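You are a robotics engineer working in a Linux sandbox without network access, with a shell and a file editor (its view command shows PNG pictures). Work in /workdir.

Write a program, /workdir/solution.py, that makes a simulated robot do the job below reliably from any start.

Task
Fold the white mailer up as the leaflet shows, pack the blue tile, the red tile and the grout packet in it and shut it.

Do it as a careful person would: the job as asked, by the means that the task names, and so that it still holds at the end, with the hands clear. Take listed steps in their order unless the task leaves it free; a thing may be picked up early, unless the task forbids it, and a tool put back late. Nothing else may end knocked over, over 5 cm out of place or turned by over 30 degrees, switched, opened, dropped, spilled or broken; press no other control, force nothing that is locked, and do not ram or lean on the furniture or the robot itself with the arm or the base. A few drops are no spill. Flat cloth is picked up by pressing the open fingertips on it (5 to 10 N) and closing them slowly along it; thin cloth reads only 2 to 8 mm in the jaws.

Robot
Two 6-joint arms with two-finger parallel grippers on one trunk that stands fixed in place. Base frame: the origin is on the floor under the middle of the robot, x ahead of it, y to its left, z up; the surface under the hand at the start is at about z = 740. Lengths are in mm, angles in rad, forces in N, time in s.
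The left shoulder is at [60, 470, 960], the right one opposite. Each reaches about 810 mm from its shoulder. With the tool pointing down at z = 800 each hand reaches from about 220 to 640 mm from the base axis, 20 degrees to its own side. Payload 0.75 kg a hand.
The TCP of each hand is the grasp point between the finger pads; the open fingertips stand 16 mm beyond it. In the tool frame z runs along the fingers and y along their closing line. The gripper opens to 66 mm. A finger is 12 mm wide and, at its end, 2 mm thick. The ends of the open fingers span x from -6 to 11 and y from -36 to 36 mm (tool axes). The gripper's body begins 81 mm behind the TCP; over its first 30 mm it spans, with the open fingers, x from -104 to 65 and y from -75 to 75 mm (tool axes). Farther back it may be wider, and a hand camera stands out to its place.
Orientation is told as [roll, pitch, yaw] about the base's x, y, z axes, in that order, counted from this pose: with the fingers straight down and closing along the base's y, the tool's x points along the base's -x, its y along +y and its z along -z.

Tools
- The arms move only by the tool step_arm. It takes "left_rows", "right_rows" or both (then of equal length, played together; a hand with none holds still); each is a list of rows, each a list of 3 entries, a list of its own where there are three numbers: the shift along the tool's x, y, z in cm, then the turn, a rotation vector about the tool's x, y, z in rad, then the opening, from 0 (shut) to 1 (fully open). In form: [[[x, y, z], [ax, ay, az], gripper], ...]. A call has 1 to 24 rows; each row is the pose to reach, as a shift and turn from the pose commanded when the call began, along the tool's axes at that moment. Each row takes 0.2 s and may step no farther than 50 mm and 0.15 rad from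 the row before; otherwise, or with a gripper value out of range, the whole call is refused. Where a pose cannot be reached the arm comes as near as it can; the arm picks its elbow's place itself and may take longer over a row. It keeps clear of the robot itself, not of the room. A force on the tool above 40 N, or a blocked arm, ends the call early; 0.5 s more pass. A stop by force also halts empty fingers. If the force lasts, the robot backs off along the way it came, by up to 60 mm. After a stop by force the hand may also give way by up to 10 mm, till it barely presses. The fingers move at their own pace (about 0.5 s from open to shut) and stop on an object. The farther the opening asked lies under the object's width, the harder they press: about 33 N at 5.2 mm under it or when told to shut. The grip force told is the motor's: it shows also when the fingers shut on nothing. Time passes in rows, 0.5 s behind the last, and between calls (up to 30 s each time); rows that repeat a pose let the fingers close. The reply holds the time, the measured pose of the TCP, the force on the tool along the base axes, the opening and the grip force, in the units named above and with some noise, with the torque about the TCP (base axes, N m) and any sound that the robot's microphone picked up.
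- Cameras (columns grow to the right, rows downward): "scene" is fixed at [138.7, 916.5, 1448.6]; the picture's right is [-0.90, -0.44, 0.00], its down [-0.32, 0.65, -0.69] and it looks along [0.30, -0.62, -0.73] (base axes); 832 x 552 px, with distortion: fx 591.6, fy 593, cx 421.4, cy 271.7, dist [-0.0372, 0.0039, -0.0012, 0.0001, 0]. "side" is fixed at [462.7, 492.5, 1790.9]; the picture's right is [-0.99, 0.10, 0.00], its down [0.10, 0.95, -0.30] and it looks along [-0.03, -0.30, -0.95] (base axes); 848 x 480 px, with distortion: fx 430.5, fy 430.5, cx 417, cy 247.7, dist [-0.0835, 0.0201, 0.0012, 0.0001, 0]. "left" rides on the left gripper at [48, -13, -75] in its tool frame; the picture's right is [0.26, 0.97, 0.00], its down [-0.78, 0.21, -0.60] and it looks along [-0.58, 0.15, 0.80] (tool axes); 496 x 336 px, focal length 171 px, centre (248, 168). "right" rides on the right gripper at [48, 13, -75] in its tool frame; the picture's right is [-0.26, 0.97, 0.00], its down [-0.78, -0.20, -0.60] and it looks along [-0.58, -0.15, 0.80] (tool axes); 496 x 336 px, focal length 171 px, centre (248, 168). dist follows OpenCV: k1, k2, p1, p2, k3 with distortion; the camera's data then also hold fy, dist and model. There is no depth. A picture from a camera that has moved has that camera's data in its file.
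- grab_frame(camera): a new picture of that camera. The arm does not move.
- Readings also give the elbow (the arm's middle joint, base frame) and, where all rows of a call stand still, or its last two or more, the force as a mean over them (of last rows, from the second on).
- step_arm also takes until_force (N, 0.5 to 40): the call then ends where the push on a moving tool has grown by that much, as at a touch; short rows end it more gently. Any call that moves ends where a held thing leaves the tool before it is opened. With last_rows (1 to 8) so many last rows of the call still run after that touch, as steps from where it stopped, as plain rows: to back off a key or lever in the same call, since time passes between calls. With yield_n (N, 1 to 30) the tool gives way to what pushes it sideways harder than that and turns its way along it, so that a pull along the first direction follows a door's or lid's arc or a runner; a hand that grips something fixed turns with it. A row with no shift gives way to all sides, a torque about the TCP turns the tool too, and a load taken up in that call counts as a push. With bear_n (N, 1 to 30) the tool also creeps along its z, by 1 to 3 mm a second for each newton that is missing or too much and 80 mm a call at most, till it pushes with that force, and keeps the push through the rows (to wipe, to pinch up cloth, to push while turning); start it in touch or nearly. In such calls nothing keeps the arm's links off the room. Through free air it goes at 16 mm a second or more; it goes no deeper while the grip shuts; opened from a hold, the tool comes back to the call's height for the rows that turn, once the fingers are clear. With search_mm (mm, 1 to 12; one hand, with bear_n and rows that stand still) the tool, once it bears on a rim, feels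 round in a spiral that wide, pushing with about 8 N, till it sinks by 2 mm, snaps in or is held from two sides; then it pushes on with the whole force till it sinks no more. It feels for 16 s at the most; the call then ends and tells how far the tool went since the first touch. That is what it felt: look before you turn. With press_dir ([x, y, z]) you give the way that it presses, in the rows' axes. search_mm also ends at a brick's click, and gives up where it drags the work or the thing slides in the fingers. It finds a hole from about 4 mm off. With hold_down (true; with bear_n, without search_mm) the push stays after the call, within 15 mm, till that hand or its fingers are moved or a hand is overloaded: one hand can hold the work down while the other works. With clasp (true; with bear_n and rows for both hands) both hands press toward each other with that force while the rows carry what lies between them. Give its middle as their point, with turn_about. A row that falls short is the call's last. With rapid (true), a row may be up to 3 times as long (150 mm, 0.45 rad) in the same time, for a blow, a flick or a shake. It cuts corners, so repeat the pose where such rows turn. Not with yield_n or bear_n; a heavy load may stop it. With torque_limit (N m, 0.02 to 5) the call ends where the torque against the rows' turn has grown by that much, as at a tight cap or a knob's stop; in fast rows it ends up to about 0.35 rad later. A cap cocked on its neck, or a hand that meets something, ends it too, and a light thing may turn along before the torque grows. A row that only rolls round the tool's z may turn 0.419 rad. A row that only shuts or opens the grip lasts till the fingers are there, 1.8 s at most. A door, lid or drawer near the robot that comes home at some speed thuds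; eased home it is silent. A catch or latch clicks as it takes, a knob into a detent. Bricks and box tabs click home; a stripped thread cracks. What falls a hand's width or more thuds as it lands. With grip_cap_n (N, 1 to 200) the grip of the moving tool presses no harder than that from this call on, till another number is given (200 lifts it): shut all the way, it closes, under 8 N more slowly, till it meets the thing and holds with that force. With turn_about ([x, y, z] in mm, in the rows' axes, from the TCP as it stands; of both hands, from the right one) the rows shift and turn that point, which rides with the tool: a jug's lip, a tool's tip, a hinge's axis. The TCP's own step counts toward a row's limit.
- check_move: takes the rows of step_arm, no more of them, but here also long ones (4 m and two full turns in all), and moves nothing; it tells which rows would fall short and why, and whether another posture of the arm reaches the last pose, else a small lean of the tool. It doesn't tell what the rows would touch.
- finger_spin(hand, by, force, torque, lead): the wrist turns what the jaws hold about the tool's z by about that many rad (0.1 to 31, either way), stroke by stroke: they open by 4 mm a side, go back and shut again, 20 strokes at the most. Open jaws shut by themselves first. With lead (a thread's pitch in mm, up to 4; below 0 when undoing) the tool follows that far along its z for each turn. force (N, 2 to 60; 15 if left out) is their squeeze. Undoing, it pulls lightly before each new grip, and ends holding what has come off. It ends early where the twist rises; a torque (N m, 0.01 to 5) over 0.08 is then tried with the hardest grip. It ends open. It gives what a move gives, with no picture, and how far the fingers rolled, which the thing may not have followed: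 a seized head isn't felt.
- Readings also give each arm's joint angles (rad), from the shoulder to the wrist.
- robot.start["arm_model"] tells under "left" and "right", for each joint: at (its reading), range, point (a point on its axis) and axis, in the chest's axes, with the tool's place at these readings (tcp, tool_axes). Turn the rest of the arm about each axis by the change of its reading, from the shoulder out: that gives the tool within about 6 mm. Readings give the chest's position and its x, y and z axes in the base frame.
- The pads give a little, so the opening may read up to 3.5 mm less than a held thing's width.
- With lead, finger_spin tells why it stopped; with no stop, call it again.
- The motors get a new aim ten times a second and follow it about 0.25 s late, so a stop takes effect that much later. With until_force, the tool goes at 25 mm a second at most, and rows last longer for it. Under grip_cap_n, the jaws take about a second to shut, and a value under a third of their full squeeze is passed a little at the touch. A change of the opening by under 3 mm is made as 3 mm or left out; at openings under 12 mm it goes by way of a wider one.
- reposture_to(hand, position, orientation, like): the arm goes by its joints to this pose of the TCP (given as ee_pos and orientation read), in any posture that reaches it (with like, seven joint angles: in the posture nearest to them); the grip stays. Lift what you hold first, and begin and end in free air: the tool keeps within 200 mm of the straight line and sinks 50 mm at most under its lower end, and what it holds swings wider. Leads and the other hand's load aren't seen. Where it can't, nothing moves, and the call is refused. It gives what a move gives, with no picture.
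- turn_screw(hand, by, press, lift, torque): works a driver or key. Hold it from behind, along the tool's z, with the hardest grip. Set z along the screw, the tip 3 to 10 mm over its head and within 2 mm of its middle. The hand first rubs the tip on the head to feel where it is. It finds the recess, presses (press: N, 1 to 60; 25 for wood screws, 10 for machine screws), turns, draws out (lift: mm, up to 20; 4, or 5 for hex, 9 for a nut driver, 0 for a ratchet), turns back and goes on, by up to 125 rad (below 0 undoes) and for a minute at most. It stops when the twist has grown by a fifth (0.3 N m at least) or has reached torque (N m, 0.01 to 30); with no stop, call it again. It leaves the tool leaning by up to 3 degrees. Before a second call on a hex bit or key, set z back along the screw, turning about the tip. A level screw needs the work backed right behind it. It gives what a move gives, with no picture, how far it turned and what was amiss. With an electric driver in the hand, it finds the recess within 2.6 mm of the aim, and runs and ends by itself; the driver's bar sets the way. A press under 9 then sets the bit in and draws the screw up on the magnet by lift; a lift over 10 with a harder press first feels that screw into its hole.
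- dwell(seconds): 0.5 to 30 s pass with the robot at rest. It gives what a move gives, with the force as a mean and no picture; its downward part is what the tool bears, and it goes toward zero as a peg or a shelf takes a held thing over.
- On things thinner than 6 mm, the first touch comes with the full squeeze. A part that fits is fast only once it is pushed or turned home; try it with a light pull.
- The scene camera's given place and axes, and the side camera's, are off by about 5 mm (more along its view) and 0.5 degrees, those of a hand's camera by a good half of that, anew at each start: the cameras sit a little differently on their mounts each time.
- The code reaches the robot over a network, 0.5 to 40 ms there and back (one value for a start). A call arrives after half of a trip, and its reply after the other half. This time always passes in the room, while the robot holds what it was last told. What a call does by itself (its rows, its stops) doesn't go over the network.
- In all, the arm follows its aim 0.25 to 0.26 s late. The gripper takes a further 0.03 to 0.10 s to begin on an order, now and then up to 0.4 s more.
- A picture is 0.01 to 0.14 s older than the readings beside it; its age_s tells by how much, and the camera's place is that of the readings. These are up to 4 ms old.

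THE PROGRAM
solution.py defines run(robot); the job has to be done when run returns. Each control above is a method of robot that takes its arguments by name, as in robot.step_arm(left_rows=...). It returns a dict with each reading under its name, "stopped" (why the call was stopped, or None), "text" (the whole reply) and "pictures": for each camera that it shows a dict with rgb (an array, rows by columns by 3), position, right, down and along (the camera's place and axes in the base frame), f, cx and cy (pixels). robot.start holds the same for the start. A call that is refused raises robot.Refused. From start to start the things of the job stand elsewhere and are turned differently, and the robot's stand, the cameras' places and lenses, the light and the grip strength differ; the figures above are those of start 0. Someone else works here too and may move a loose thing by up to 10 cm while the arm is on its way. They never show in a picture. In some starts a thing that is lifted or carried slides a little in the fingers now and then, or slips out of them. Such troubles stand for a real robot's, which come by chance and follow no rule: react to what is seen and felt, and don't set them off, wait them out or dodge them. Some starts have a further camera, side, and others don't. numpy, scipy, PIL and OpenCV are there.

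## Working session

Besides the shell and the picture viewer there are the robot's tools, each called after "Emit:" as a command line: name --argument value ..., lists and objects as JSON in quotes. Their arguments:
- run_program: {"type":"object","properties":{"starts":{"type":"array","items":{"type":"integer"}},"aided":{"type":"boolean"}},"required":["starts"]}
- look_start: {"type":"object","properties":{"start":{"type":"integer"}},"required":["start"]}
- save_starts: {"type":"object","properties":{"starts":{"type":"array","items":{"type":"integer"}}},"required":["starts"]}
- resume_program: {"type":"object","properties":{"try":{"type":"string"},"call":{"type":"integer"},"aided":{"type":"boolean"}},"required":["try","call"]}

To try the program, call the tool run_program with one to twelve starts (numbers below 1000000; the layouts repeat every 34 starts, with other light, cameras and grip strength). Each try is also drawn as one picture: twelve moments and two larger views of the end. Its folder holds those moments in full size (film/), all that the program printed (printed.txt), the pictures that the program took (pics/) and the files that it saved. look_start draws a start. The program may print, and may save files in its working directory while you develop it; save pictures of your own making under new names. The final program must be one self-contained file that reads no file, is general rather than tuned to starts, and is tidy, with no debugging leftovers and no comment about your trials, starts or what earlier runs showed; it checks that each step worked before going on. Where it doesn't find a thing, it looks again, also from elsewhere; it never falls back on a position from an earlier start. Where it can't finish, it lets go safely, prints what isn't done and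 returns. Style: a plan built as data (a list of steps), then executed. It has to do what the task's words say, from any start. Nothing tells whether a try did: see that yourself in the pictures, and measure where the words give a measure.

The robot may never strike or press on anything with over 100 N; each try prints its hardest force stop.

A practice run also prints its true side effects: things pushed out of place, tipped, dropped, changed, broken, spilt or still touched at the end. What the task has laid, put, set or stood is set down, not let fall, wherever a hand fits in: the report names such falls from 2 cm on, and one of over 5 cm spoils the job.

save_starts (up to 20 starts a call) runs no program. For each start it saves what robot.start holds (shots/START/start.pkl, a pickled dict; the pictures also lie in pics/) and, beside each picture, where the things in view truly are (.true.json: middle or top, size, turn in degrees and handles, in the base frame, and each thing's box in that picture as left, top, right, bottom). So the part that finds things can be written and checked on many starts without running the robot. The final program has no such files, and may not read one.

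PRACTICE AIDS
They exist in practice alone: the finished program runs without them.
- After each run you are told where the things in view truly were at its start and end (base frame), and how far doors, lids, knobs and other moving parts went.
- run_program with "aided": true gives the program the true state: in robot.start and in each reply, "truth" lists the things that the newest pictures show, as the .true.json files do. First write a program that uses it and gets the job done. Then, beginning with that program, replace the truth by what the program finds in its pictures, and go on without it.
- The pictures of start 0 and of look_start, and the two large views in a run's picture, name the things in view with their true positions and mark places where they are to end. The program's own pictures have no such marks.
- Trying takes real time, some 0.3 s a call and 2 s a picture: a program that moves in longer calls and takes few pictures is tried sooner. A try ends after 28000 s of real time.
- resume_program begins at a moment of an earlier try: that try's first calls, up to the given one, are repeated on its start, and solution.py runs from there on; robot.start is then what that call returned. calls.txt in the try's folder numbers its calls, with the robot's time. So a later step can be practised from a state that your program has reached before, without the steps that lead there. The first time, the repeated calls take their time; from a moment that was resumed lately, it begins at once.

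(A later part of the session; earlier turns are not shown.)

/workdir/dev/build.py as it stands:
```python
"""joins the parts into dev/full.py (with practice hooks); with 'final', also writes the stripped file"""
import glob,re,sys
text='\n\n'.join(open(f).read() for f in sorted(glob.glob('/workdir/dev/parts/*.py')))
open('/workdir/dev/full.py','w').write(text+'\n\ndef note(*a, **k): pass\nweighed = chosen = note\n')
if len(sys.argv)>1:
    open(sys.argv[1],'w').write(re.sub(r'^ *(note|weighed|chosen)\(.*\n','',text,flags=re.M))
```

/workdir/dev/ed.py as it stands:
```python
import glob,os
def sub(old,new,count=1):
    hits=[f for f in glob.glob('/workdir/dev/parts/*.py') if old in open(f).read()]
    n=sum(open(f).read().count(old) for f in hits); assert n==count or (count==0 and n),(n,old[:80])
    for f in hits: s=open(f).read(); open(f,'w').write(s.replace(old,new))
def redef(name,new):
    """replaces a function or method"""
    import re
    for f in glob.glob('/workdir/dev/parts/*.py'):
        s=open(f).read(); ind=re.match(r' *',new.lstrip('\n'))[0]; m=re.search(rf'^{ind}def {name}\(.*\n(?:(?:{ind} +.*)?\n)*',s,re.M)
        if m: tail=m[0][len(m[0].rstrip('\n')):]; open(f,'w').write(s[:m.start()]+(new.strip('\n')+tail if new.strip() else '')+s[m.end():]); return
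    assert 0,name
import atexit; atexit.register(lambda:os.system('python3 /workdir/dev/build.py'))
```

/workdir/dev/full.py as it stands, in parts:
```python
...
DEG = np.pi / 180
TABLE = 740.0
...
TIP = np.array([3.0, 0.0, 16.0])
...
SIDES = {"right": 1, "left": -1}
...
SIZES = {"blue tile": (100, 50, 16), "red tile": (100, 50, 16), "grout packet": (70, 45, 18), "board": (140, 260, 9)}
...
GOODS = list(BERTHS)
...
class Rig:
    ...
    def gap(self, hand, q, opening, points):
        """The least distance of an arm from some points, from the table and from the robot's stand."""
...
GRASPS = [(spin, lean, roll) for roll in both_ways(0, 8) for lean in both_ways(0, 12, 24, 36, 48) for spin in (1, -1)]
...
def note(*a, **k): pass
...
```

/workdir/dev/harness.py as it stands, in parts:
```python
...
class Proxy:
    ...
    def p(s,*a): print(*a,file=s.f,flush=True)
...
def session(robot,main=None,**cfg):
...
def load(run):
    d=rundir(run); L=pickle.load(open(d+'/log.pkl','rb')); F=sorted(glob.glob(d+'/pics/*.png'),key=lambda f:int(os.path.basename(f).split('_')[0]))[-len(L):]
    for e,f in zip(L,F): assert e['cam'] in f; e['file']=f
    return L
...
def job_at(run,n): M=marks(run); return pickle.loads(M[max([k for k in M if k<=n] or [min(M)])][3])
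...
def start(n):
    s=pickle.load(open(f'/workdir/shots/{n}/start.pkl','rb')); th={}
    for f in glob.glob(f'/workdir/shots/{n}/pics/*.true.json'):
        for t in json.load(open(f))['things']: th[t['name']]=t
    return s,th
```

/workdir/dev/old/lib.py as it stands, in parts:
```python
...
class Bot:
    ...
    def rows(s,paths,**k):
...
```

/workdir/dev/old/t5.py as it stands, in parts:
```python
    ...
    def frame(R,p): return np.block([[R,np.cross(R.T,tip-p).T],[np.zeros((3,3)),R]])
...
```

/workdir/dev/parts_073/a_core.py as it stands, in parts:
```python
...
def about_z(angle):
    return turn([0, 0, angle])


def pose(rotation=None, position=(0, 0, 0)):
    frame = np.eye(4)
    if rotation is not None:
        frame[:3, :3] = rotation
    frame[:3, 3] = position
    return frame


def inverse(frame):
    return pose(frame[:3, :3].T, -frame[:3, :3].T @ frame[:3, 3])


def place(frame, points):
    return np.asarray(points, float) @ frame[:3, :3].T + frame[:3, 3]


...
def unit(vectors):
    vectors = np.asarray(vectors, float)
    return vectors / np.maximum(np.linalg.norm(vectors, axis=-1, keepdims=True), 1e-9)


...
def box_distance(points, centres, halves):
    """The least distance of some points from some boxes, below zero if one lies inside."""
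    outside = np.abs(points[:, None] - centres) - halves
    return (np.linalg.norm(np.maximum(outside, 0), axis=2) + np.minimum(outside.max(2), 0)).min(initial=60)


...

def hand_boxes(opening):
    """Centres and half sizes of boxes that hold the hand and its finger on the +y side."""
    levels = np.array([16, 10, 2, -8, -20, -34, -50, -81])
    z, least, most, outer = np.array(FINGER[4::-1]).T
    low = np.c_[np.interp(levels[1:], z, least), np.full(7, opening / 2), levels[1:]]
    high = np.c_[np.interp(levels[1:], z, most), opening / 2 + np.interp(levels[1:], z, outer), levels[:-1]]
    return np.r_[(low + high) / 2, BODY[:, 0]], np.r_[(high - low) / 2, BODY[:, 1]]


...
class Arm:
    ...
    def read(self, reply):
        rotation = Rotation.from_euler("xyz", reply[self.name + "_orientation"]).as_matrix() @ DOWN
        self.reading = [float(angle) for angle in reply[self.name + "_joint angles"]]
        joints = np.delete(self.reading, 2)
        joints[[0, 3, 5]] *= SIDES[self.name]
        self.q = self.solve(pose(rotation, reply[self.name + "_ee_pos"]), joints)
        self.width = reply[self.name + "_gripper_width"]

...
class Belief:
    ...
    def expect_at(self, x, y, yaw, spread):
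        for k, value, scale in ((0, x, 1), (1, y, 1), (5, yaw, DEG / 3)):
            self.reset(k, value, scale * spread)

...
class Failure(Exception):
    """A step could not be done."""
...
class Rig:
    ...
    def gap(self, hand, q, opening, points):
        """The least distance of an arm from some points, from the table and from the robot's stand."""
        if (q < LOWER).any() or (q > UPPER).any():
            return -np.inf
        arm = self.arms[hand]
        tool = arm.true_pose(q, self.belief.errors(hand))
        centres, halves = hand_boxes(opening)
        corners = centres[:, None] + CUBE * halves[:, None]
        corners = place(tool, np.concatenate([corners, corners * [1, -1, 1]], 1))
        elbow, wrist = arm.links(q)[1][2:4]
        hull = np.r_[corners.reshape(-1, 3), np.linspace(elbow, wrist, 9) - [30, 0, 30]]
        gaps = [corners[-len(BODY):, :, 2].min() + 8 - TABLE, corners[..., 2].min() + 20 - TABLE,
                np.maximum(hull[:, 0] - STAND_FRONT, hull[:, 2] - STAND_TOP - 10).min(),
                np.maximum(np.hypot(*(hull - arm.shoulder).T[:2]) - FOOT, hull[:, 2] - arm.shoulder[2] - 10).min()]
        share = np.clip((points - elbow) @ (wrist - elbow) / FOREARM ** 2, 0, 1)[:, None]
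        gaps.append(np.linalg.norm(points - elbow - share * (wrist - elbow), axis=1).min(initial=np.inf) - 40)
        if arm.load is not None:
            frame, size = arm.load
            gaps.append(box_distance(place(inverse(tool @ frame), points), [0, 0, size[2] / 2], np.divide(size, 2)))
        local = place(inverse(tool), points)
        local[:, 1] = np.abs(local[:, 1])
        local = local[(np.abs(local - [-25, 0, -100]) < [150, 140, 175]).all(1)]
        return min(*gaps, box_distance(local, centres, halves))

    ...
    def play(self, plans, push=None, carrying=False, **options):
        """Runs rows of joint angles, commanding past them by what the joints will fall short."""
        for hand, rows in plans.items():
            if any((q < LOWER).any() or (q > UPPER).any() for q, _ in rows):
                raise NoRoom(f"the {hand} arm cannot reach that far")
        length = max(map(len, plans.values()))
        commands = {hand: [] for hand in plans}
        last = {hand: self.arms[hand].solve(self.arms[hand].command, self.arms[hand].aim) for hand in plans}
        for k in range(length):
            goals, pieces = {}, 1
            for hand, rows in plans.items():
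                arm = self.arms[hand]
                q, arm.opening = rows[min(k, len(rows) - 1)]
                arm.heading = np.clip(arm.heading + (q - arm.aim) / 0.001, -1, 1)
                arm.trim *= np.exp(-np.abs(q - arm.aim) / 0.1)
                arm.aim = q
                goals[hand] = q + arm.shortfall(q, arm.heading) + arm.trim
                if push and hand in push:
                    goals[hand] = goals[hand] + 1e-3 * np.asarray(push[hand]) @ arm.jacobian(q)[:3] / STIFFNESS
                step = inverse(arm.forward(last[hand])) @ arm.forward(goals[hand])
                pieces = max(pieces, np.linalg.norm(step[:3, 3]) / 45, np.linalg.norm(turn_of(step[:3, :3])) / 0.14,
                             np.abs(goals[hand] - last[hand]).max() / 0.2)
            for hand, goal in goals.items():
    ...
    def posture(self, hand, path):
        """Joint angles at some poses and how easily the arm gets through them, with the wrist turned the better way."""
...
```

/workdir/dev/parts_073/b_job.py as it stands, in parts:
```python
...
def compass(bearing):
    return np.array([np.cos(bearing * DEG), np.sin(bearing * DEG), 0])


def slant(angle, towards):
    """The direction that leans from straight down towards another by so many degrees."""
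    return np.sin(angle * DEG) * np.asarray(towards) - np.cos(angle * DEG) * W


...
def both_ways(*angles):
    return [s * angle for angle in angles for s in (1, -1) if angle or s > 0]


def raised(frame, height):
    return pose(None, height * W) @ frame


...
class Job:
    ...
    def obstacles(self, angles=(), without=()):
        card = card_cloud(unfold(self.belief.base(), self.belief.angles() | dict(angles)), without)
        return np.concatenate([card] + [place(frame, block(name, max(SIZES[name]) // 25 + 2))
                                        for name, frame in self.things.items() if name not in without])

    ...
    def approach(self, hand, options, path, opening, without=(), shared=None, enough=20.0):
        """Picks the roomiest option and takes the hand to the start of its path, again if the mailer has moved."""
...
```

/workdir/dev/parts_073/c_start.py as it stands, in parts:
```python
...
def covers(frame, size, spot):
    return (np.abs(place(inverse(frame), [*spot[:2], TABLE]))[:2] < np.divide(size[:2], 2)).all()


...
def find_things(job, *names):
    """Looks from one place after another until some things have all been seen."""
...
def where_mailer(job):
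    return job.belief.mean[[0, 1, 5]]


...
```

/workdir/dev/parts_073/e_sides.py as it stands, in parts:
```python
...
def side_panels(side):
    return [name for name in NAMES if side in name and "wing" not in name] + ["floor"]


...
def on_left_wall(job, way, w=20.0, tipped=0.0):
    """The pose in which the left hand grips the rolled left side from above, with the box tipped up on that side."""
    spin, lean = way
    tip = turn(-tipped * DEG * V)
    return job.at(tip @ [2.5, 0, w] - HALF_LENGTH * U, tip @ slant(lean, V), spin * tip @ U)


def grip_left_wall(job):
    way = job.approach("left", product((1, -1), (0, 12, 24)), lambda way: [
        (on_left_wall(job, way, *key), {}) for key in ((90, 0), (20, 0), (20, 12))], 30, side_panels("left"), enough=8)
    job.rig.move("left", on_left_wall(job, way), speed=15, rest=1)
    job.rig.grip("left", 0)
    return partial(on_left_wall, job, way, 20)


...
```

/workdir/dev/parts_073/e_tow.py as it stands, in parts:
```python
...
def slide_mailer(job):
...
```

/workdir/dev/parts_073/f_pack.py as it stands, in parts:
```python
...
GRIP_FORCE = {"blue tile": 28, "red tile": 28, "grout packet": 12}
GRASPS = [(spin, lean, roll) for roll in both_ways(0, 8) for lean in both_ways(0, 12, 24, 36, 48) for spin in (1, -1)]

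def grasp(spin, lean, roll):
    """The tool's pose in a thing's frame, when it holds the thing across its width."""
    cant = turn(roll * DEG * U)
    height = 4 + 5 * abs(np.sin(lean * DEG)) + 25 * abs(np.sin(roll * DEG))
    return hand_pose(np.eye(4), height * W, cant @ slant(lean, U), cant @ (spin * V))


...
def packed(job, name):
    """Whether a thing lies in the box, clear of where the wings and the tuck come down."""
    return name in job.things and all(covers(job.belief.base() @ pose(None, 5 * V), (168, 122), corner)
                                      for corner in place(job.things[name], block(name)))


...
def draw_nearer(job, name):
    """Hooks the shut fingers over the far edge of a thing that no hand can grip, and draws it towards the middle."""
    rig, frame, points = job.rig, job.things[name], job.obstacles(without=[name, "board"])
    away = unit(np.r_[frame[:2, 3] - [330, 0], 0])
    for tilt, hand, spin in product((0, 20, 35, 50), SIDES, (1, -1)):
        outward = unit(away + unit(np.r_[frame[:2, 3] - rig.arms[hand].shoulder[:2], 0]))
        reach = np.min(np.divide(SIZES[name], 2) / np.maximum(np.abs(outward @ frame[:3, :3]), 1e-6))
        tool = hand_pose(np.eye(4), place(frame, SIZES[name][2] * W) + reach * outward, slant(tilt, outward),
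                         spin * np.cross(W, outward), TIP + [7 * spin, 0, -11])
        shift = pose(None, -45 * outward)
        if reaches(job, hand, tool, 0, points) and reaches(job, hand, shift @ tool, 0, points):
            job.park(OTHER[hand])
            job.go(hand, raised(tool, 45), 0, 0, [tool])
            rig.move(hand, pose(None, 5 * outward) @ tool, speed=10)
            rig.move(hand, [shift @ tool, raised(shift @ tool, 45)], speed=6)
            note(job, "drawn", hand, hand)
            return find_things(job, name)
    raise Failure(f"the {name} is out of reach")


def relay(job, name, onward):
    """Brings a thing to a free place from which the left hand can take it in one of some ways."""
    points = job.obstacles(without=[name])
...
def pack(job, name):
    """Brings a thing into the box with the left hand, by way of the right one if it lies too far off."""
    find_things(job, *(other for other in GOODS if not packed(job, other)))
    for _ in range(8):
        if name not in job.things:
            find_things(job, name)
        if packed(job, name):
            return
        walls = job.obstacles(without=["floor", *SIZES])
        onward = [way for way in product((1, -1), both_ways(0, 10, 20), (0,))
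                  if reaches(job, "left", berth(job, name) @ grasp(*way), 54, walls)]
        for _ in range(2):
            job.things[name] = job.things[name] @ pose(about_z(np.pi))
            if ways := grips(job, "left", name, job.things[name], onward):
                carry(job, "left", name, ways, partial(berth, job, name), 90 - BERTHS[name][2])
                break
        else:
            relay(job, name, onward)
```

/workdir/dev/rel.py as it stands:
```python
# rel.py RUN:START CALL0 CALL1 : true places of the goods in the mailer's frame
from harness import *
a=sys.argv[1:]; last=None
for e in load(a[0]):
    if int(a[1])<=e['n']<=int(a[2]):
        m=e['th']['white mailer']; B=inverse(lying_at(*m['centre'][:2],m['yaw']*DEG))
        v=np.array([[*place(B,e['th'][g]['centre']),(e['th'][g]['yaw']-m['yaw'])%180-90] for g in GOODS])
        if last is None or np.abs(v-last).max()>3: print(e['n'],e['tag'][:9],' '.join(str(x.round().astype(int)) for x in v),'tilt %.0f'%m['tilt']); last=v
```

```bash
cd /workdir; cd dev; cat dry.py | cut -c1-220; cat > t2.py <<'E'
from harness import *
job=job_at('73:15',999); rig=job.rig; name='blue tile'; print({k:(v[:3,3].round(),round(np.arctan2(v[1,0],v[0,0])/DEG)) for k,v in job.things.items()})
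P=job.obstacles(without=[name,'board','floor']); f=job.things[name]
for hand in SIDES:
  for way in GRASPS:
    tool=f@grasp(*way); rows=rig.posture(hand,[raised(tool,45),tool])[0]
    if rows is not None:
        g=[rig.gap(hand,q,50,P) for q in rows]; p=P[np.argmin([rig.gap(hand,rows[1],50,p[None]) for p in P])]
        if min(g)>-25: print(hand,way,np.round(g),p.round())
E
python3 t2.py
```

```text
"""kinematic stand-in for the robot, blind: catches reach and code errors.  dry.py START [x y yaw]"""
from harness import *
import harness
class Mock:
    class Refused(Exception): pass
    def __init__(s,n):
        s.start,s.th=start(n); s.r=dict(s.start,text='',stopped=None); s.C={}; s.A={h:Arm(h,s.start) for h in SIDES}; s.q={h:s.A[h].q for h in SIDES}
    def put(s,h,M,near=None):
        s.q[h]=s.A[h].solve(M,s.q[h] if near is None else near); j=s.q[h].copy(); j[[0,3,5]]*=SIDES[h]; s.r[h+'_joint angles']=np.insert(j,2,0)
        s.C[h]=M; s.r[h+'_ee_pos']=list(M[:3,3]); s.r[h+'_orientation']=list(Rotation.from_matrix(M[:3,:3]@DOWN).as_euler('xyz'))
    def reposture_to(s,hand,position,orientation,**k): s.put(hand,pose(Rotation.from_euler('xyz',orientation).as_matrix()@DOWN,position)); return dict(s.r)
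    def step_arm(s,**k):
        for h in ('left','right'):
            if h+'_rows' in k:
                C=s.C[h]
                for a in k[h+'_rows']: s.put(h,C@pose(turn(a[1]),np.array(a[0])*10))
                s.r[h+'_gripper_width']=max(a[2]*66,5.5); n=len(k[h+'_rows'])
        s.r['time_s']+=.5+.2*n; return dict(s.r)
    def grab_frame(s,camera): return s.start
def blind(n,where=None):
    """replaces all seeing by the layout's truth"""
    m=Mock(n); L=pickle.load(open('/workdir/dev/layouts.pkl','rb'))[n]; t=m.th['white mailer']
    def find_blank(job):
        job.belief.expect_at(*t['centre'][:2],t['yaw']*DEG,1); job.true={k:f for k,f in L['F'].items() if k!='board'}; job.work_place=where
    def sight(job,name,views): job.things[name]=job.true[name] if name not in job.things else job.things[name]; return True
    down=full.set_down
    def set_down(job,hand,name,way,goal,drop): job.true[name]=goal(); return down(job,hand,name,way,goal,drop)
    shove=full.push_board
    def push_board(job,hand,goal):
        M=goal@inverse(job.things['board']); say('!shove',M[:2,3].round()); shove(job,hand,goal)
        if hand=='left':
            for k in GOODS: job.things[k]=job.true[k]=M@job.true[k]
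    full.push_board=push_board
    full.find_blank,full.sight,full.set_down=find_blank,sight,set_down
    full.paleness=lambda v:L['leaf'][25:,:300]*1.
    full.seat_camera=lambda m,*a:m; full.check_grip=full.slid_by=lambda *a:0; Belief.fit=lambda *a,**k:1.; Belief.search=lambda b,*a:b.mean; Belief.observe=lambda *a:True
    full.slope_of=lambda job,name,f=full.slope_of:f(job,name); Rig.view=lambda *a,**k:type('V',(),{'picture':0,'name':'scene','camera':np.eye(4)})
    return m
def one(a):
    os.makedirs(d:=f'/tmp/dry{os.getpid()}',exist_ok=True); os.chdir(d); t=time.time()
    m=blind(*a); session(m,pics=0,fails=0,stop=os.environ.get('STOP','?')); out=[]; L=open('log.txt').read().split('\n')
    for k,l in enumerate(L):
        if 'chose' in l: out.append(next((x.split()[2] for x in L[k:] if 'MARK' in x),'?')+'~'+l.split()[2])
        if 'PRINT' in l or 'File' in l or '!' in l: out.append(l.split(' ',1)[1][:230])
    os.system(f'cp log.txt /tmp/dry.txt; rm -r {d}')
    return f"{a[0]} t={m.r['time_s']:.0f} ({time.time()-t:.0f}s) "+' '.join(out)
if __name__=='__main__':
    from multiprocessing import Pool
    N=eval(sys.argv[1]); N=[N] if isinstance(N,int) else N
    P=[(x,y,a*DEG) for x,y,a in product(*map(eval,sys.argv[2:5]))] if len(sys.argv)>2 else [None]
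    with Pool(2,maxtasksperchild=1) as p:
        for l in p.imap(one,list(product(N,P))): print(l,flush=True)
{'blue tile': (array([597.,  37., 749.]), -54), 'red tile': (array([526.,  -9., 749.]), -54), 'grout packet': (array([456., -57., 749.]), -61), 'board': (array([526., -10., 740.]), 124)}
left (1, 36, 0) [ 16. -10.] [525. 172. 929.]
left (-1, 36, 0) [ -5. -14.] [518. 172. 922.]
left (1, 36, 8) [22.  2.] [525. 172. 929.]
left (-1, 36, 8) [-4. -9.] [477. 122. 880.]
```

```bash
cd /workdir/dev; cat > t.py <<'E'
from ed import *
sub("GRASPS = [(spin, lean, roll) for roll in both_ways(0, 8) for lean in both_ways(0, 12, 24, 36, 48) for spin in (1, -1)]",
'''GRASPS = [(spin, lean, roll) for roll in both_ways(0, 8, 11) for lean in both_ways(0, 12, 24, 30, 36, 42, 48, 56)
          for spin in (1, -1)]''')
sub('''    for tilt, hand, spin in product((0, 20, 35, 50), SIDES, (1, -1)):
        outward = unit(away + unit(np.r_[frame[:2, 3] - rig.arms[hand].shoulder[:2], 0]))
''','''    for veer, tilt, hand, spin in product(both_ways(0, 35), (0, 20, 30, 40, 50, 60, 68), SIDES, (1, -1)):
        radial = unit(np.r_[frame[:2, 3] - rig.arms[hand].shoulder[:2], 0])
        outward = about_z(veer * DEG) @ unit(away + radial)
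''')
sub('''reach * outward, slant(tilt, outward),
                         spin * np.cross(W, outward), TIP + [7 * spin, 0, -11])''','''reach * outward, slant(tilt, radial),
                         spin * np.cross(W, radial), TIP + [7 * spin, 0, -11])''')
E
python3 t.py; cat > mc_pack.py <<'E'
"""which of the layouts' goods (also shifted at random) can be got at"""
from harness import *
from multiprocessing import Pool
LAY=pickle.load(open('layouts.pkl','rb'))
class Did(Exception): pass
def one(a):
    n,k,seed=a; job=job_at('73:15',999); name=GOODS[k]; F=LAY[n]['F']; job.things={g:F[g].copy() for g in GOODS[k:]+['board']}
    if seed:
        r=np.random.default_rng(seed*1000+n*3+k)
        for _ in range(50):
            d=compass(r.uniform(0,360))*r.uniform(40,100); f=pose(None,d)@F[name]
            if box_distance(place(inverse(f),job.obstacles(without=[name,'board'])),np.zeros(3),np.array([55,30,30]))>3 and f[0,3]>260: break
        if not covers(F['board'],SIZES['board'],f[:2,3]): f[2,3]=TABLE
        job.things[name]=f
    def stop(tag):
        def f(*a,**k): raise Did(tag(*a))
        return f
    full.find_things=lambda *a:0; full.carry=stop(lambda j,h,nm,ways,g,drop:f'{h[0]}{drop:.0f} {ways[0]}'); job.park=stop(lambda h:'draw'); full.weighed=lambda *a:0
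    try: full.pack(job,name)
    except Did as e: res=str(e)
    except Failure: res='FAIL'
    f=job.things[name]; return n,k,f[:2,3].round().tolist(),round(np.arctan2(f[1,0],f[0,0])/DEG%180),res
if __name__=='__main__':
    with Pool(2) as p: R=p.map(one,list(product(range(34),range(3),eval(sys.argv[1]))))
    print(Counter(r[-1].split()[0] for r in R)); print([r for r in R if r[-1]=='FAIL' or r[-1]=='draw' and sys.argv[1]=='[0]' or '11)' in r[-1] and sys.argv[1]=='[0]'])
E
time timeout 550 python3 mc_pack.py "[0]"
```

```text
Counter({'r45': 78, 'l88': 11, 'l72': 8, 'l45': 2, 'draw': 2, 'FAIL': 1})
[(8, 0, [535.0, 88.0], 175, 'FAIL'), (16, 2, [383.0, -138.0], 171, 'draw'), (18, 2, [390.0, -81.0], 13, 'draw'), (20, 2, [621.0, -175.0], 114, 'r45 (1, 0, 11)')]
real	0m18.698s
user	0m35.832s
sys	0m0.256s
```

```bash
cd /workdir/dev; time timeout 570 python3 mc_pack.py "[1,2,3,4]" | sed "s/, 'FAIL'//g; s/\.0//g"; sed -n '1,/^def find_blank/p;/^def survey/,$p' parts/c_start.py
```

```text
Counter({'r45': 281, 'l88': 47, 'l72': 28, 'draw': 24: 17, 'l45': 11})
[(1, 2, [674, -54], 48), (1, 2, [671, -46], 48), (6, 2, [515, 86], 140), (6, 2, [513, 105], 140), (8, 0, [511, 138], 175), (8, 0, [503, 170], 175), (8, 0, [476, 112], 175), (12, 0, [452, 88], 140), (12, 0, [490, 96], 140), (15, 0, [630, -8], 126), (15, 0, [656, 4], 126), (15, 0, [682, -1], 126), (15, 0, [634, -24], 126), (18, 0, [430, 97], 18), (21, 2, [618, -31], 161), (23, 0, [596, -25], 168), (31, 0, [685, -103], 62)]
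# -------------------------------------------------------------- setting out

# Poses to look from: position over the table, lean, its bearing and spin.
OVERVIEWS = [((320, 300, 260), 15, 180, 0), ((330, 200, 240), 20, 180, -20), ((380, 420, 240), 10, 90, -80),
             ((280, 380, 220), 10, 180, 0)]
LOOKOUTS = [("left", hovering([390, 70, 220], spin=-70)), ("left", hovering([330, 300, 270])),
            ("left", hovering([320, 40, 170], spin=-40)), ("right", hovering([330, -220, 200], spin=40)),
            ("right", hovering([380, -130, 200], spin=-40)), ("left", hovering([420, 330, 250], spin=-100))]
# Views that bring out an arm's errors, with their positions taken from the blank's middle.
SURVEY = {"left": [((0, 0, 150), 0, 0, 0), ((120, 0, 90), 20, 180, 80), ((0, -80, 70), 35, -90, -60),
                   ((30, 120, 60), 35, 90, 60), ((-20, 0, 60), 35, 180, -130), ((0, 150, 50), 45, -90, -90),
                   ((60, 0, 60), 10, 0, 20)],
          "right": [((0, -200, 150), 30, 60, 60), ((0, -170, 80), 45, 70, 120), ((0, -170, 80), 45, 40, 0),
                    ((0, -200, 55), 40, 90, 70), ((100, -130, 90), 50, 75, -60)]}
# Places of the mailer at which both arms reach all that they have to, the best first.
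WORK_PLACES = sorted(((x, y, -94 * DEG) for x in range(335, 376, 5) for y in range(245, 286, 5) if y + 0.6 * x <= 492),
                     key=lambda where: np.hypot(2 * (where[0] - 362), where[1] - 262))
BOX_PLACE = (358, 264, -92 * DEG)


def find_blank(job):
def survey(job):
    """Finds the blank, the goods, the board that they lie on and the leaflet's foot."""
    job.park("right")
    if "left" not in job.calibrated:
        find_blank(job)
        calibrate(job, "left")
    white = 0
    for position, *attitude in ((380, 430, 230), 0, 0, 10), ((400, 220, 230), 0, 0, -15):
        job.go("left", hovering(position, *attitude), rest=2)
        white = white + paleness(job.rig.view("left"))
    cells = GRID[(cv2.morphologyEx(white, cv2.MORPH_OPEN, np.ones((4, 4))) > 0.3) & (GRID[..., 0] > 560)]
    find_things(job, *GOODS)
    goods = np.array([job.things[name][:2, 3] for name in GOODS])
    row = np.linalg.svd(goods - goods.mean(0))[2][0]
    job.things["board"] = job.board_home = lying_at(*goods.mean(0), np.arctan2(-row[0], row[1]))
    job.leaflet = cells[cKDTree(job.obstacles()[:, :2]).query(cells)[0] > 25]
    lay_out(job)


def clearance(job, places, board=None):
    """How near the mailer comes to the board and to the leaflet in some places."""
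    board = job.things["board"] if board is None else board
    card = card_cloud(unfold(np.eye(4), job.belief.angles())) * [1, 1, 0]
    card = np.concatenate([place(lying_at(*where), card) for where in places])
    return (box_distance(place(inverse(board), card), np.zeros(3), np.multiply(SIZES["board"], [0.5, 0.5, 50])),
            cKDTree(job.leaflet).query(card[card[:, 0] > 500, :2], distance_upper_bound=60)[0].min(initial=60))


def lay_out(job):
    """Picks the place to work at, and the least shift of the board that leaves room there."""
    rooms = np.array([min(clearance(job, [where])[1], 9) for where in WORK_PLACES])
    places = [where for where, room in zip(WORK_PLACES, rooms) if room >= rooms.max() - 2]
    headings = [heading for heading in (U, -U, V, -V) if job.board_home[1, :3] @ heading < -0.4]
    for distance, heading, job.work_place in product((0, 20, 30, *range(50, 160, 15)), headings, places):
        job.board_aside = job.board_home @ pose(None, distance * heading)
        if clearance(job, [job.work_place], job.board_aside)[0] > (18 if distance else 10):
            return


def where_mailer(job):
    return job.belief.mean[[0, 1, 5]]


def in_place(job, slack=1.0):
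    return (np.abs(where_mailer(job) - job.work_place) < slack * np.array([4, 4, 1.2 * DEG])).all()


real	1m16.148s
user	2m27.431s
sys	0m0.665s
```

```bash
cd /workdir/dev; python3 - <<'E'
s=open('mc_pack.py').read()
s=s.replace('''    try: full.pack(job,name)''','''    def slide(job): job.belief.expect_at(*job.work_place,1)
    full.slide_mailer=slide
    if len(sys.argv)>2: full.SIDE_PLACE=eval(sys.argv[2])
    try: res='FAIL'; full.pack(job,name)''')
open('mc_pack.py','w').write(s)
from ed import *
sub("BOX_PLACE = (358, 264, -92 * DEG)","BOX_PLACE, SIDE_PLACE = (358, 264, -92 * DEG), (350, 370, -84 * DEG)")
sub('''            note(job, "drawn", hand, hand)
            return find_things(job, name)
    raise Failure(f"the {name} is out of reach")
''','''            note(job, "drawn", hand, hand)
            return find_things(job, name)
    if job.work_place == SIDE_PLACE:
        raise Failure(f"the {name} is out of reach")
    job.work_place = SIDE_PLACE
    return slide_mailer(job)
''')
sub('''    """Hooks the shut fingers over the far edge of a thing that no hand can grip, and draws it towards the middle."""''',
'''    """Hooks the shut fingers over the far edge of a thing and draws it nearer, or else takes the box out of the way."""''')
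sub('''        if packed(job, name):
            return
        walls''','''        if packed(job, name):
            job.work_place = BOX_PLACE
            return
        walls''')
E
for p in "(350,370,-84*DEG)" "(360,400,-76*DEG)"; do timeout 280 python3 mc_pack.py "[0,1,2,3,4]" "$p" | sed "s/, 'FAIL')/)/g; s/\.0//g"; done
```

```text
Counter({'r45': 359, 'l88': 65, 'l72': 38, 'draw': 26, 'l45': 13, 'FAIL': 9})
[(1, 2, [674, -54], 48), (1, 2, [671, -46], 48), (15, 0, [630, -8], 126), (15, 0, [656, 4], 126), (15, 0, [682, -1], 126), (15, 0, [634, -24], 126), (21, 2, [618, -31], 161), (23, 0, [596, -25], 168), (31, 0, [685, -103], 62)]
Counter({'r45': 359, 'l88': 65, 'l72': 38, 'draw': 26, 'l45': 13, 'FAIL': 9})
[(1, 2, [674, -54], 48), (1, 2, [671, -46], 48), (15, 0, [630, -8], 126), (15, 0, [656, 4], 126), (15, 0, [682, -1], 126), (15, 0, [634, -24], 126), (21, 2, [618, -31], 161), (23, 0, [596, -25], 168), (31, 0, [685, -103], 62)]
```

```bash
cd /workdir; grep "MARK" runs/073_start15/log.txt | tail -2; cat > dev/exp.py <<'E'
from harness import *
def run(robot):
    full.GRASPS[:]=[w for w in full.GRASPS if w[2]==0 and abs(w[1]) in (0,12,24,36,48)]
    session(robot,fails=2)
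E
```

```text
354 MARK roll_right_side t=563 real 767
369 MARK slide_mailer t=585 real 785
```

Emit:
resume_program --try "073_start15" --call 369 --aided true

```text
start 15: the program ran to its end; ended at 622 s after 29 calls; force stops 0; side effects: none; picture: runs/074_start15/film.png
truly, at the start (base frame, mm): white mailer middle [339.0, 361.0, 741.0], turned -125.0 degrees; blue tile middle [596.0, 39.0, 757.0], turned 126.0 degrees; white mailer inside top [343.0, 358.0, 742.0], turned -125.0 degrees; red tile middle [525.0, -9.0, 757.0], turned 126.0 degrees; grout packet middle [455.0, -57.0, 758.0], turned 121.0 degrees; sample board middle [525.0, -9.0, 744.0], turned 124.0 degrees; white mailer back wall middle [417.0, 306.0, 741.0], turned to -0.0 degrees (shut 90.0, open 0.0); white mailer right outer wall middle [265.0, 254.0, 741.0], turned to 0.0 degrees (shut 90.0, open 0.0); white mailer front wall middle [262.0, 415.0, 741.0], turned to 0.0 degrees (shut 90.0, open 0.0); white mailer right back ear middle [347.0, 208.0, 741.0], turned to 0.0 degrees (shut 90.0, open 0.0); white mailer right lid wing middle [431.0, 159.0, 741.0], turned to 0.0 degrees (shut 90.0, open 0.0); white mailer right wall top middle [244.0, 224.0, 741.0], turned to 0.0 degrees (shut 90.0, open 0.0); white mailer right front ear middle [194.0, 315.0, 741.0], turned to -0.0 degrees (shut 90.0, open 0.0); white mailer left outer wall middle [414.0, 467.0, 741.0], turned to -0.0 degrees (shut 90.0, open 0.0); white mailer left back ear middle [485.0, 406.0, 741.0], turned to 0.0 degrees (shut 90.0, open 0.0); white mailer lid middle [494.0, 253.0, 741.0], turned to 0.0 degrees (shut 90.0, open 0.0)
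truly, at the end (base frame, mm): white mailer middle [348.0, 365.0, 741.0], turned -85.0 degrees; blue tile middle [596.0, 39.0, 757.0], turned 126.0 degrees; white mailer inside top [352.0, 365.0, 742.0], turned -85.0 degrees; red tile middle [525.0, -9.0, 757.0], turned 126.0 degrees; grout packet middle [455.0, -57.0, 758.0], turned 121.0 degrees; white mailer left outer wall middle [339.0, 460.0, 775.0], turned to 89.6 degrees (shut 90.0, open 0.0); white mailer left wall top middle [339.0, 458.0, 809.0], turned to 91.0 degrees (shut 90.0, open 0.0); white mailer front wall middle [287.0, 359.0, 775.0], turned to 89.3 degrees (shut 90.0, open 0.0); white mailer back wall middle [409.0, 370.0, 775.0], turned to 89.1 degrees (shut 90.0, open 0.0); white mailer left lid wing middle [440.0, 487.0, 855.0], turned to 0.7 degrees (shut 90.0, open 0.0); white mailer lid middle [450.0, 374.0, 853.0], turned to -41.3 degrees (shut 90.0, open 0.0); white mailer right inner wall middle [356.0, 274.0, 776.0], turned to 92.4 degrees (shut 90.0, open 0.0); white mailer right wall top middle [356.0, 271.0, 809.0], turned to 87.8 degrees (shut 90.0, open 0.0); white mailer tuck flap middle [510.0, 380.0, 921.0], turned to -0.0 degrees (shut 90.0, open 0.0); white mailer right lid wing middle [461.0, 261.0, 854.0], turned to 0.5 degrees (shut 90.0, open 0.0); sample board middle [525.0, -9.0, 744.0], turned 124.0 degrees
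truly, parts that move: white mailer back wall turns from 90 (shut) to 0 (open) degrees: -0 at the start, -0.1 to 91.4 on the way, 89.1 at the end; white mailer right outer wall turns from 90 (shut) to 0 (open) degrees: 0 at the start, -3.3 to 90.3 on the way, 89.6 at the end; white mailer front wall turns from 90 (shut) to 0 (open) degrees: 0 at the start, -0.6 to 91.7 on the way, 89.3 at the end; white mailer right back ear turns from 90 (shut) to 0 (open) degrees: 0 at the start, 0 to 143.8 on the way, 89.5 at the end; white mailer right lid wing turns from 90 (shut) to 0 (open) degrees: 0 at the start, 0 to 0.6 on the way, 0.5 at the end; white mailer right wall top turns from 90 (shut) to 0 (open) degrees: 0 at the start, -0.3 to 100.4 on the way, 87.8 at the end; white mailer right front ear turns from 90 (shut) to 0 (open) degrees: -0 at the start, -0 to 145.3 on the way, 89.5 at the end; white mailer left outer wall turns from 90 (shut) to 0 (open) degrees: -0 at the start, -0 to 110.1 on the way, 89.6 at the end
Could not pack the blue tile: the left arm cannot reach that far
Could not pack the blue tile: the left hand finds no clear way
Could not pack the blue tile: the left hand finds no clear way
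```

```bash
cd /workdir; N=9 C=230 ./last 74
```

```text
03:06
== 074_start15
377 route [357.7 262. -92.6] to [350. 370. -84.]
378 slid L [-197 -30 20] miss [-2.7 1.3 0.8] g 5.2 F [2 5 -6] | x=347 y=365 yaw=-85
381 look lsi 541/619 | rfe=90
382 PRINT Could not pack the blue tile: the left arm cannot reach that far @play:878 < move:932 < back_off:1167 < slide_mailer:1925 < draw_nearer:2093 < relay:2108 < pack:2129
389 look lrsi 550/669 L:-41 T:1 rw:1 lw:1
390 PRINT Could not pack the blue tile: the left hand finds no clear way @travel:996 < go:1164 < find_things:1274 < pack:2113
397 look lrsi 561/677 L:-41 T:1 rw:2 lw:1
398 PRINT Could not pack the blue tile: the left hand finds no clear way @travel:996 < go:1164 < find_things:1274 < pack:2113
398 STOP
```

```bash
cd /workdir/dev; cat > t2.py <<'E'
from harness import *
os.environ['W']='-99'; full.chosen=lambda b:0
np.set_printoptions(precision=2)
for run,n in (('73:15',999),('73:15',300),('73:0',305)):
    job=job_at(run,n); rig=job.rig; print(run,where_mailer(job),job.locked)
    for way in product((1, -1), (0, 12, 24)):
        P=[on_left_wall(job, way, *key) for key in ((90, 0), (20, 0), (20, 12))]; rows,e=rig.posture('left',P)
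        print(way,round(e,1),None if rows is None else (rows[1],np.round([rig.gap('left',q,30,job.obstacles(without=side_panels('left'))) for q in rows])))
E
python3 t2.py
```

```text
73:15 [357.42 261.93  -1.62] {'right', 'left'}
(1, 0) -inf None
(1, 12) -inf None
(1, 24) 9.7 (array([-0.48,  0.25,  2.53,  1.65,  0.16,  1.08]), array([37.,  9., 10.]))
(-1, 0) 22.4 (array([-0.36,  0.34,  2.2 , -0.01,  0.6 , -0.32]), array([40., -5., -3.]))
(-1, 12) 20.5 (array([-0.41,  0.27,  2.37,  0.22,  0.32, -0.58]), array([59., 23., 20.]))
(-1, 24) 11.6 (array([-0.47,  0.24,  2.51,  1.56,  0.16, -1.96]), array([57., 14., 15.]))
73:15 [351.02 275.28  -1.64] {'left'}
(1, 0) -inf None
(1, 12) -inf None
(1, 24) 6.5 (array([-0.43,  0.23,  2.57,  1.88,  0.14,  0.93]), array([32.,  9., 10.]))
(-1, 0) 22.4 (array([-0.33,  0.32,  2.23, -0.01,  0.58, -0.26]), array([40., -5., -3.]))
(-1, 12) 20.4 (array([-0.37,  0.25,  2.4 ,  0.2 ,  0.3 , -0.49]), array([59., 23., 19.]))
(-1, 24) 8.7 (array([-0.42,  0.23,  2.55,  1.77,  0.14, -2.1 ]), array([56., 14., 15.]))
73:0 [345.76 291.58  -1.65] {'left'}
(1, 0) -inf None
(1, 12) -inf None
(1, 24) -inf None
(-1, 0) 22.4 (array([-0.28,  0.3 ,  2.27, -0.  ,  0.58, -0.23]), array([40., -4., -4.]))
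(-1, 12) 20.5 (array([-0.31,  0.23,  2.43,  0.17,  0.29, -0.43]), array([57., 23., 18.]))
(-1, 24) 6.4 (array([-0.36,  0.21,  2.58,  1.93,  0.12, -2.23]), array([56., 14., 15.]))
```

```bash
cd /workdir/dev; cat > t.py <<'E'
from ed import *
sub('''    way = job.approach("left", product((1, -1), (0, 12, 24)), lambda way: [
        (on_left_wall(job, way, *key), {}) for key in ((90, 0), (20, 0), (20, 12))], 30, side_panels("left"), enough=8)''',
'''    way = job.approach("left", product((-1, 1), (9, 12, 5, 18, 24)), lambda way: [
        (on_left_wall(job, way, *key), {}) for key in ((90, 0), (20, 0), (20, 12))], 30, side_panels("left"), enough=12)''')
sub('''            if any((q < LOWER).any() or (q > UPPER).any() for q, _ in rows):
''','''            if not all(in_range(q) for q, _ in rows):
''')
sub('''                q, arm.opening = rows[min(k, len(rows) - 1)]
''','''                q, arm.opening = rows[min(k, len(rows) - 1)]
                q = np.clip(q, LOWER + 0.02, UPPER - 0.02)
''')
sub('''        if (q < LOWER).any() or (q > UPPER).any():
            return -np.inf''','''        if not in_range(q):
            return -np.inf''')
sub('''def hand_boxes(opening):''','''def in_range(q):
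    return ((LOWER - 0.03 < q) & (q < UPPER + 0.03)).all()


def hand_boxes(opening):''')
E
python3 t.py; python3 - <<'E'
import pickle
s=pickle.load(open('/workdir/shots/0/start.pkl','rb')); m=s['arm_model']['left']; print([j['range'] for j in (m['joints'] if 'joints' in m else m.values()) if isinstance(j,dict)])
E
```

```text
[]
```

Emit:
resume_program --try "073_start15" --call 369 --aided true

```text
start 15: the program ran to its end; ended at 860 s after 196 calls; force stops 0; side effects: none; picture: runs/075_start15/film.png
truly, at the start (base frame, mm): white mailer middle [339.0, 361.0, 741.0], turned -125.0 degrees; blue tile middle [596.0, 39.0, 757.0], turned 126.0 degrees; white mailer inside top [343.0, 358.0, 742.0], turned -125.0 degrees; red tile middle [525.0, -9.0, 757.0], turned 126.0 degrees; grout packet middle [455.0, -57.0, 758.0], turned 121.0 degrees; sample board middle [525.0, -9.0, 744.0], turned 124.0 degrees; white mailer back wall middle [417.0, 306.0, 741.0], turned to -0.0 degrees (shut 90.0, open 0.0); white mailer right outer wall middle [265.0, 254.0, 741.0], turned to 0.0 degrees (shut 90.0, open 0.0); white mailer front wall middle [262.0, 415.0, 741.0], turned to 0.0 degrees (shut 90.0, open 0.0); white mailer right back ear middle [347.0, 208.0, 741.0], turned to 0.0 degrees (shut 90.0, open 0.0); white mailer right lid wing middle [431.0, 159.0, 741.0], turned to 0.0 degrees (shut 90.0, open 0.0); white mailer right wall top middle [244.0, 224.0, 741.0], turned to 0.0 degrees (shut 90.0, open 0.0); white mailer right front ear middle [194.0, 315.0, 741.0], turned to -0.0 degrees (shut 90.0, open 0.0); white mailer left outer wall middle [414.0, 467.0, 741.0], turned to -0.0 degrees (shut 90.0, open 0.0); white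 mailer left back ear middle [485.0, 406.0, 741.0], turned to 0.0 degrees (shut 90.0, open 0.0); white mailer lid middle [494.0, 253.0, 741.0], turned to 0.0 degrees (shut 90.0, open 0.0)
truly, at the end (base frame, mm): white mailer left wall top middle [354.0, 361.0, 809.0], turned to 91.6 degrees (shut 90.0, open 0.0); white mailer left outer wall middle [354.0, 363.0, 775.0], turned to 89.6 degrees (shut 90.0, open 0.0); white mailer left lid wing middle [354.0, 355.0, 781.0], turned to 88.5 degrees (shut 90.0, open 0.0); white mailer left inner wall middle [355.0, 358.0, 775.0], turned to 88.4 degrees (shut 90.0, open 0.0); white mailer lid middle [358.0, 267.0, 807.0], turned to 90.8 degrees (shut 90.0, open 0.0); white mailer front wall middle [297.0, 264.0, 775.0], turned to 89.2 degrees (shut 90.0, open 0.0); white mailer tuck flap middle [299.0, 264.0, 774.0], turned to 88.8 degrees (shut 90.0, open 0.0); white mailer back wall middle [419.0, 270.0, 775.0], turned to 91.1 degrees (shut 90.0, open 0.0); white mailer right wall top middle [363.0, 173.0, 809.0], turned to 87.3 degrees (shut 90.0, open 0.0); white mailer right inner wall middle [363.0, 176.0, 776.0], turned to 92.1 degrees (shut 90.0, open 0.0); sample board middle [525.0, -9.0, 744.0], turned 124.0 degrees
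truly, parts that move: white mailer back wall turns from 90 (shut) to 0 (open) degrees: -0 at the start, -0 to 91.1 on the way, 91.1 at the end; white mailer right outer wall turns from 90 (shut) to 0 (open) degrees: 0 at the start, 0 to 89.6 on the way, 89.6 at the end; white mailer front wall turns from 90 (shut) to 0 (open) degrees: 0 at the start, 0 to 89.5 on the way, 89.2 at the end; white mailer right back ear turns from 90 (shut) to 0 (open) degrees: 0 at the start, 0 to 89.5 on the way, 89.5 at the end; white mailer right lid wing turns from 90 (shut) to 0 (open) degrees: 0 at the start, -0.8 to 92.2 on the way, 89.2 at the end; white mailer right wall top turns from 90 (shut) to 0 (open) degrees: 0 at the start, 0 to 87.8 on the way, 87.3 at the end; white mailer right front ear turns from 90 (shut) to 0 (open) degrees: -0 at the start, -0 to 89.6 on the way, 89.5 at the end; white mailer left outer wall turns from 90 (shut) to 0 (open) degrees: -0 at the start, -0 to 90 on the way, 89.6 at the end
```

```bash
cd /workdir; G="route|MARK|drawn" N=14 C=100 ./last 75; cd dev; python3 rel.py 75:15 500 600 | tail -2 | cut -c1-200; cat > exp.py <<'E'
from harness import *
def run(robot): session(robot,fails=3)
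E
cat build.py; python3 build.py /tmp/sol.py; wc /tmp/sol.py; awk 'length>120{print FILENAME": "FNR": "length}' /tmp/sol.py; python3 -m pyflakes /tmp/sol.py 2>&1 | head
```

```text
03:27
== 075_start15
377 route [357.2 262. -92.6] to [350. 370. -84.]
420 MARK pack blue tile t=651 real 59
456 MARK pack red tile t=702 real 99
478 MARK pack grout packet t=730 real 125
482 route [347.5 367.8 -84.6] to [358. 264. -92.]
491 MARK slide_mailer t=742 real 139
501 MARK fold_left_wing t=759 real 159
513 MARK fold_right_wing t=776 real 192
519 MARK lower_wings t=783 real 207
531 MARK fold_tuck t=803 real 246
551 MARK tuck_in t=829 real 288
561 MARK press_lid t=843 real 303
500 look [-32   1  10   0] [31  1 10  0] [-1  4 27  2] tilt 0
"""joins the parts into dev/full.py (with practice hooks); with 'final', also writes the stripped file"""
import glob,re,sys
text='\n\n'.join(open(f).read() for f in sorted(glob.glob('/workdir/dev/parts/*.py')))
open('/workdir/dev/full.py','w').write(text+'\n\ndef note(*a, **k): pass\nweighed = chosen = note\n')
if len(sys.argv)>1:
    open(sys.argv[1],'w').write(re.sub(r'^ *(note|weighed|chosen)\(.*\n','',text,flags=re.M))
  2378  14481 116129 /tmp/sol.py
/tmp/sol.py: 960: 121
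/tmp/sol.py: 1472: 123
/tmp/sol.py: 1571: 121
python3.13: No module named pyflakes
```

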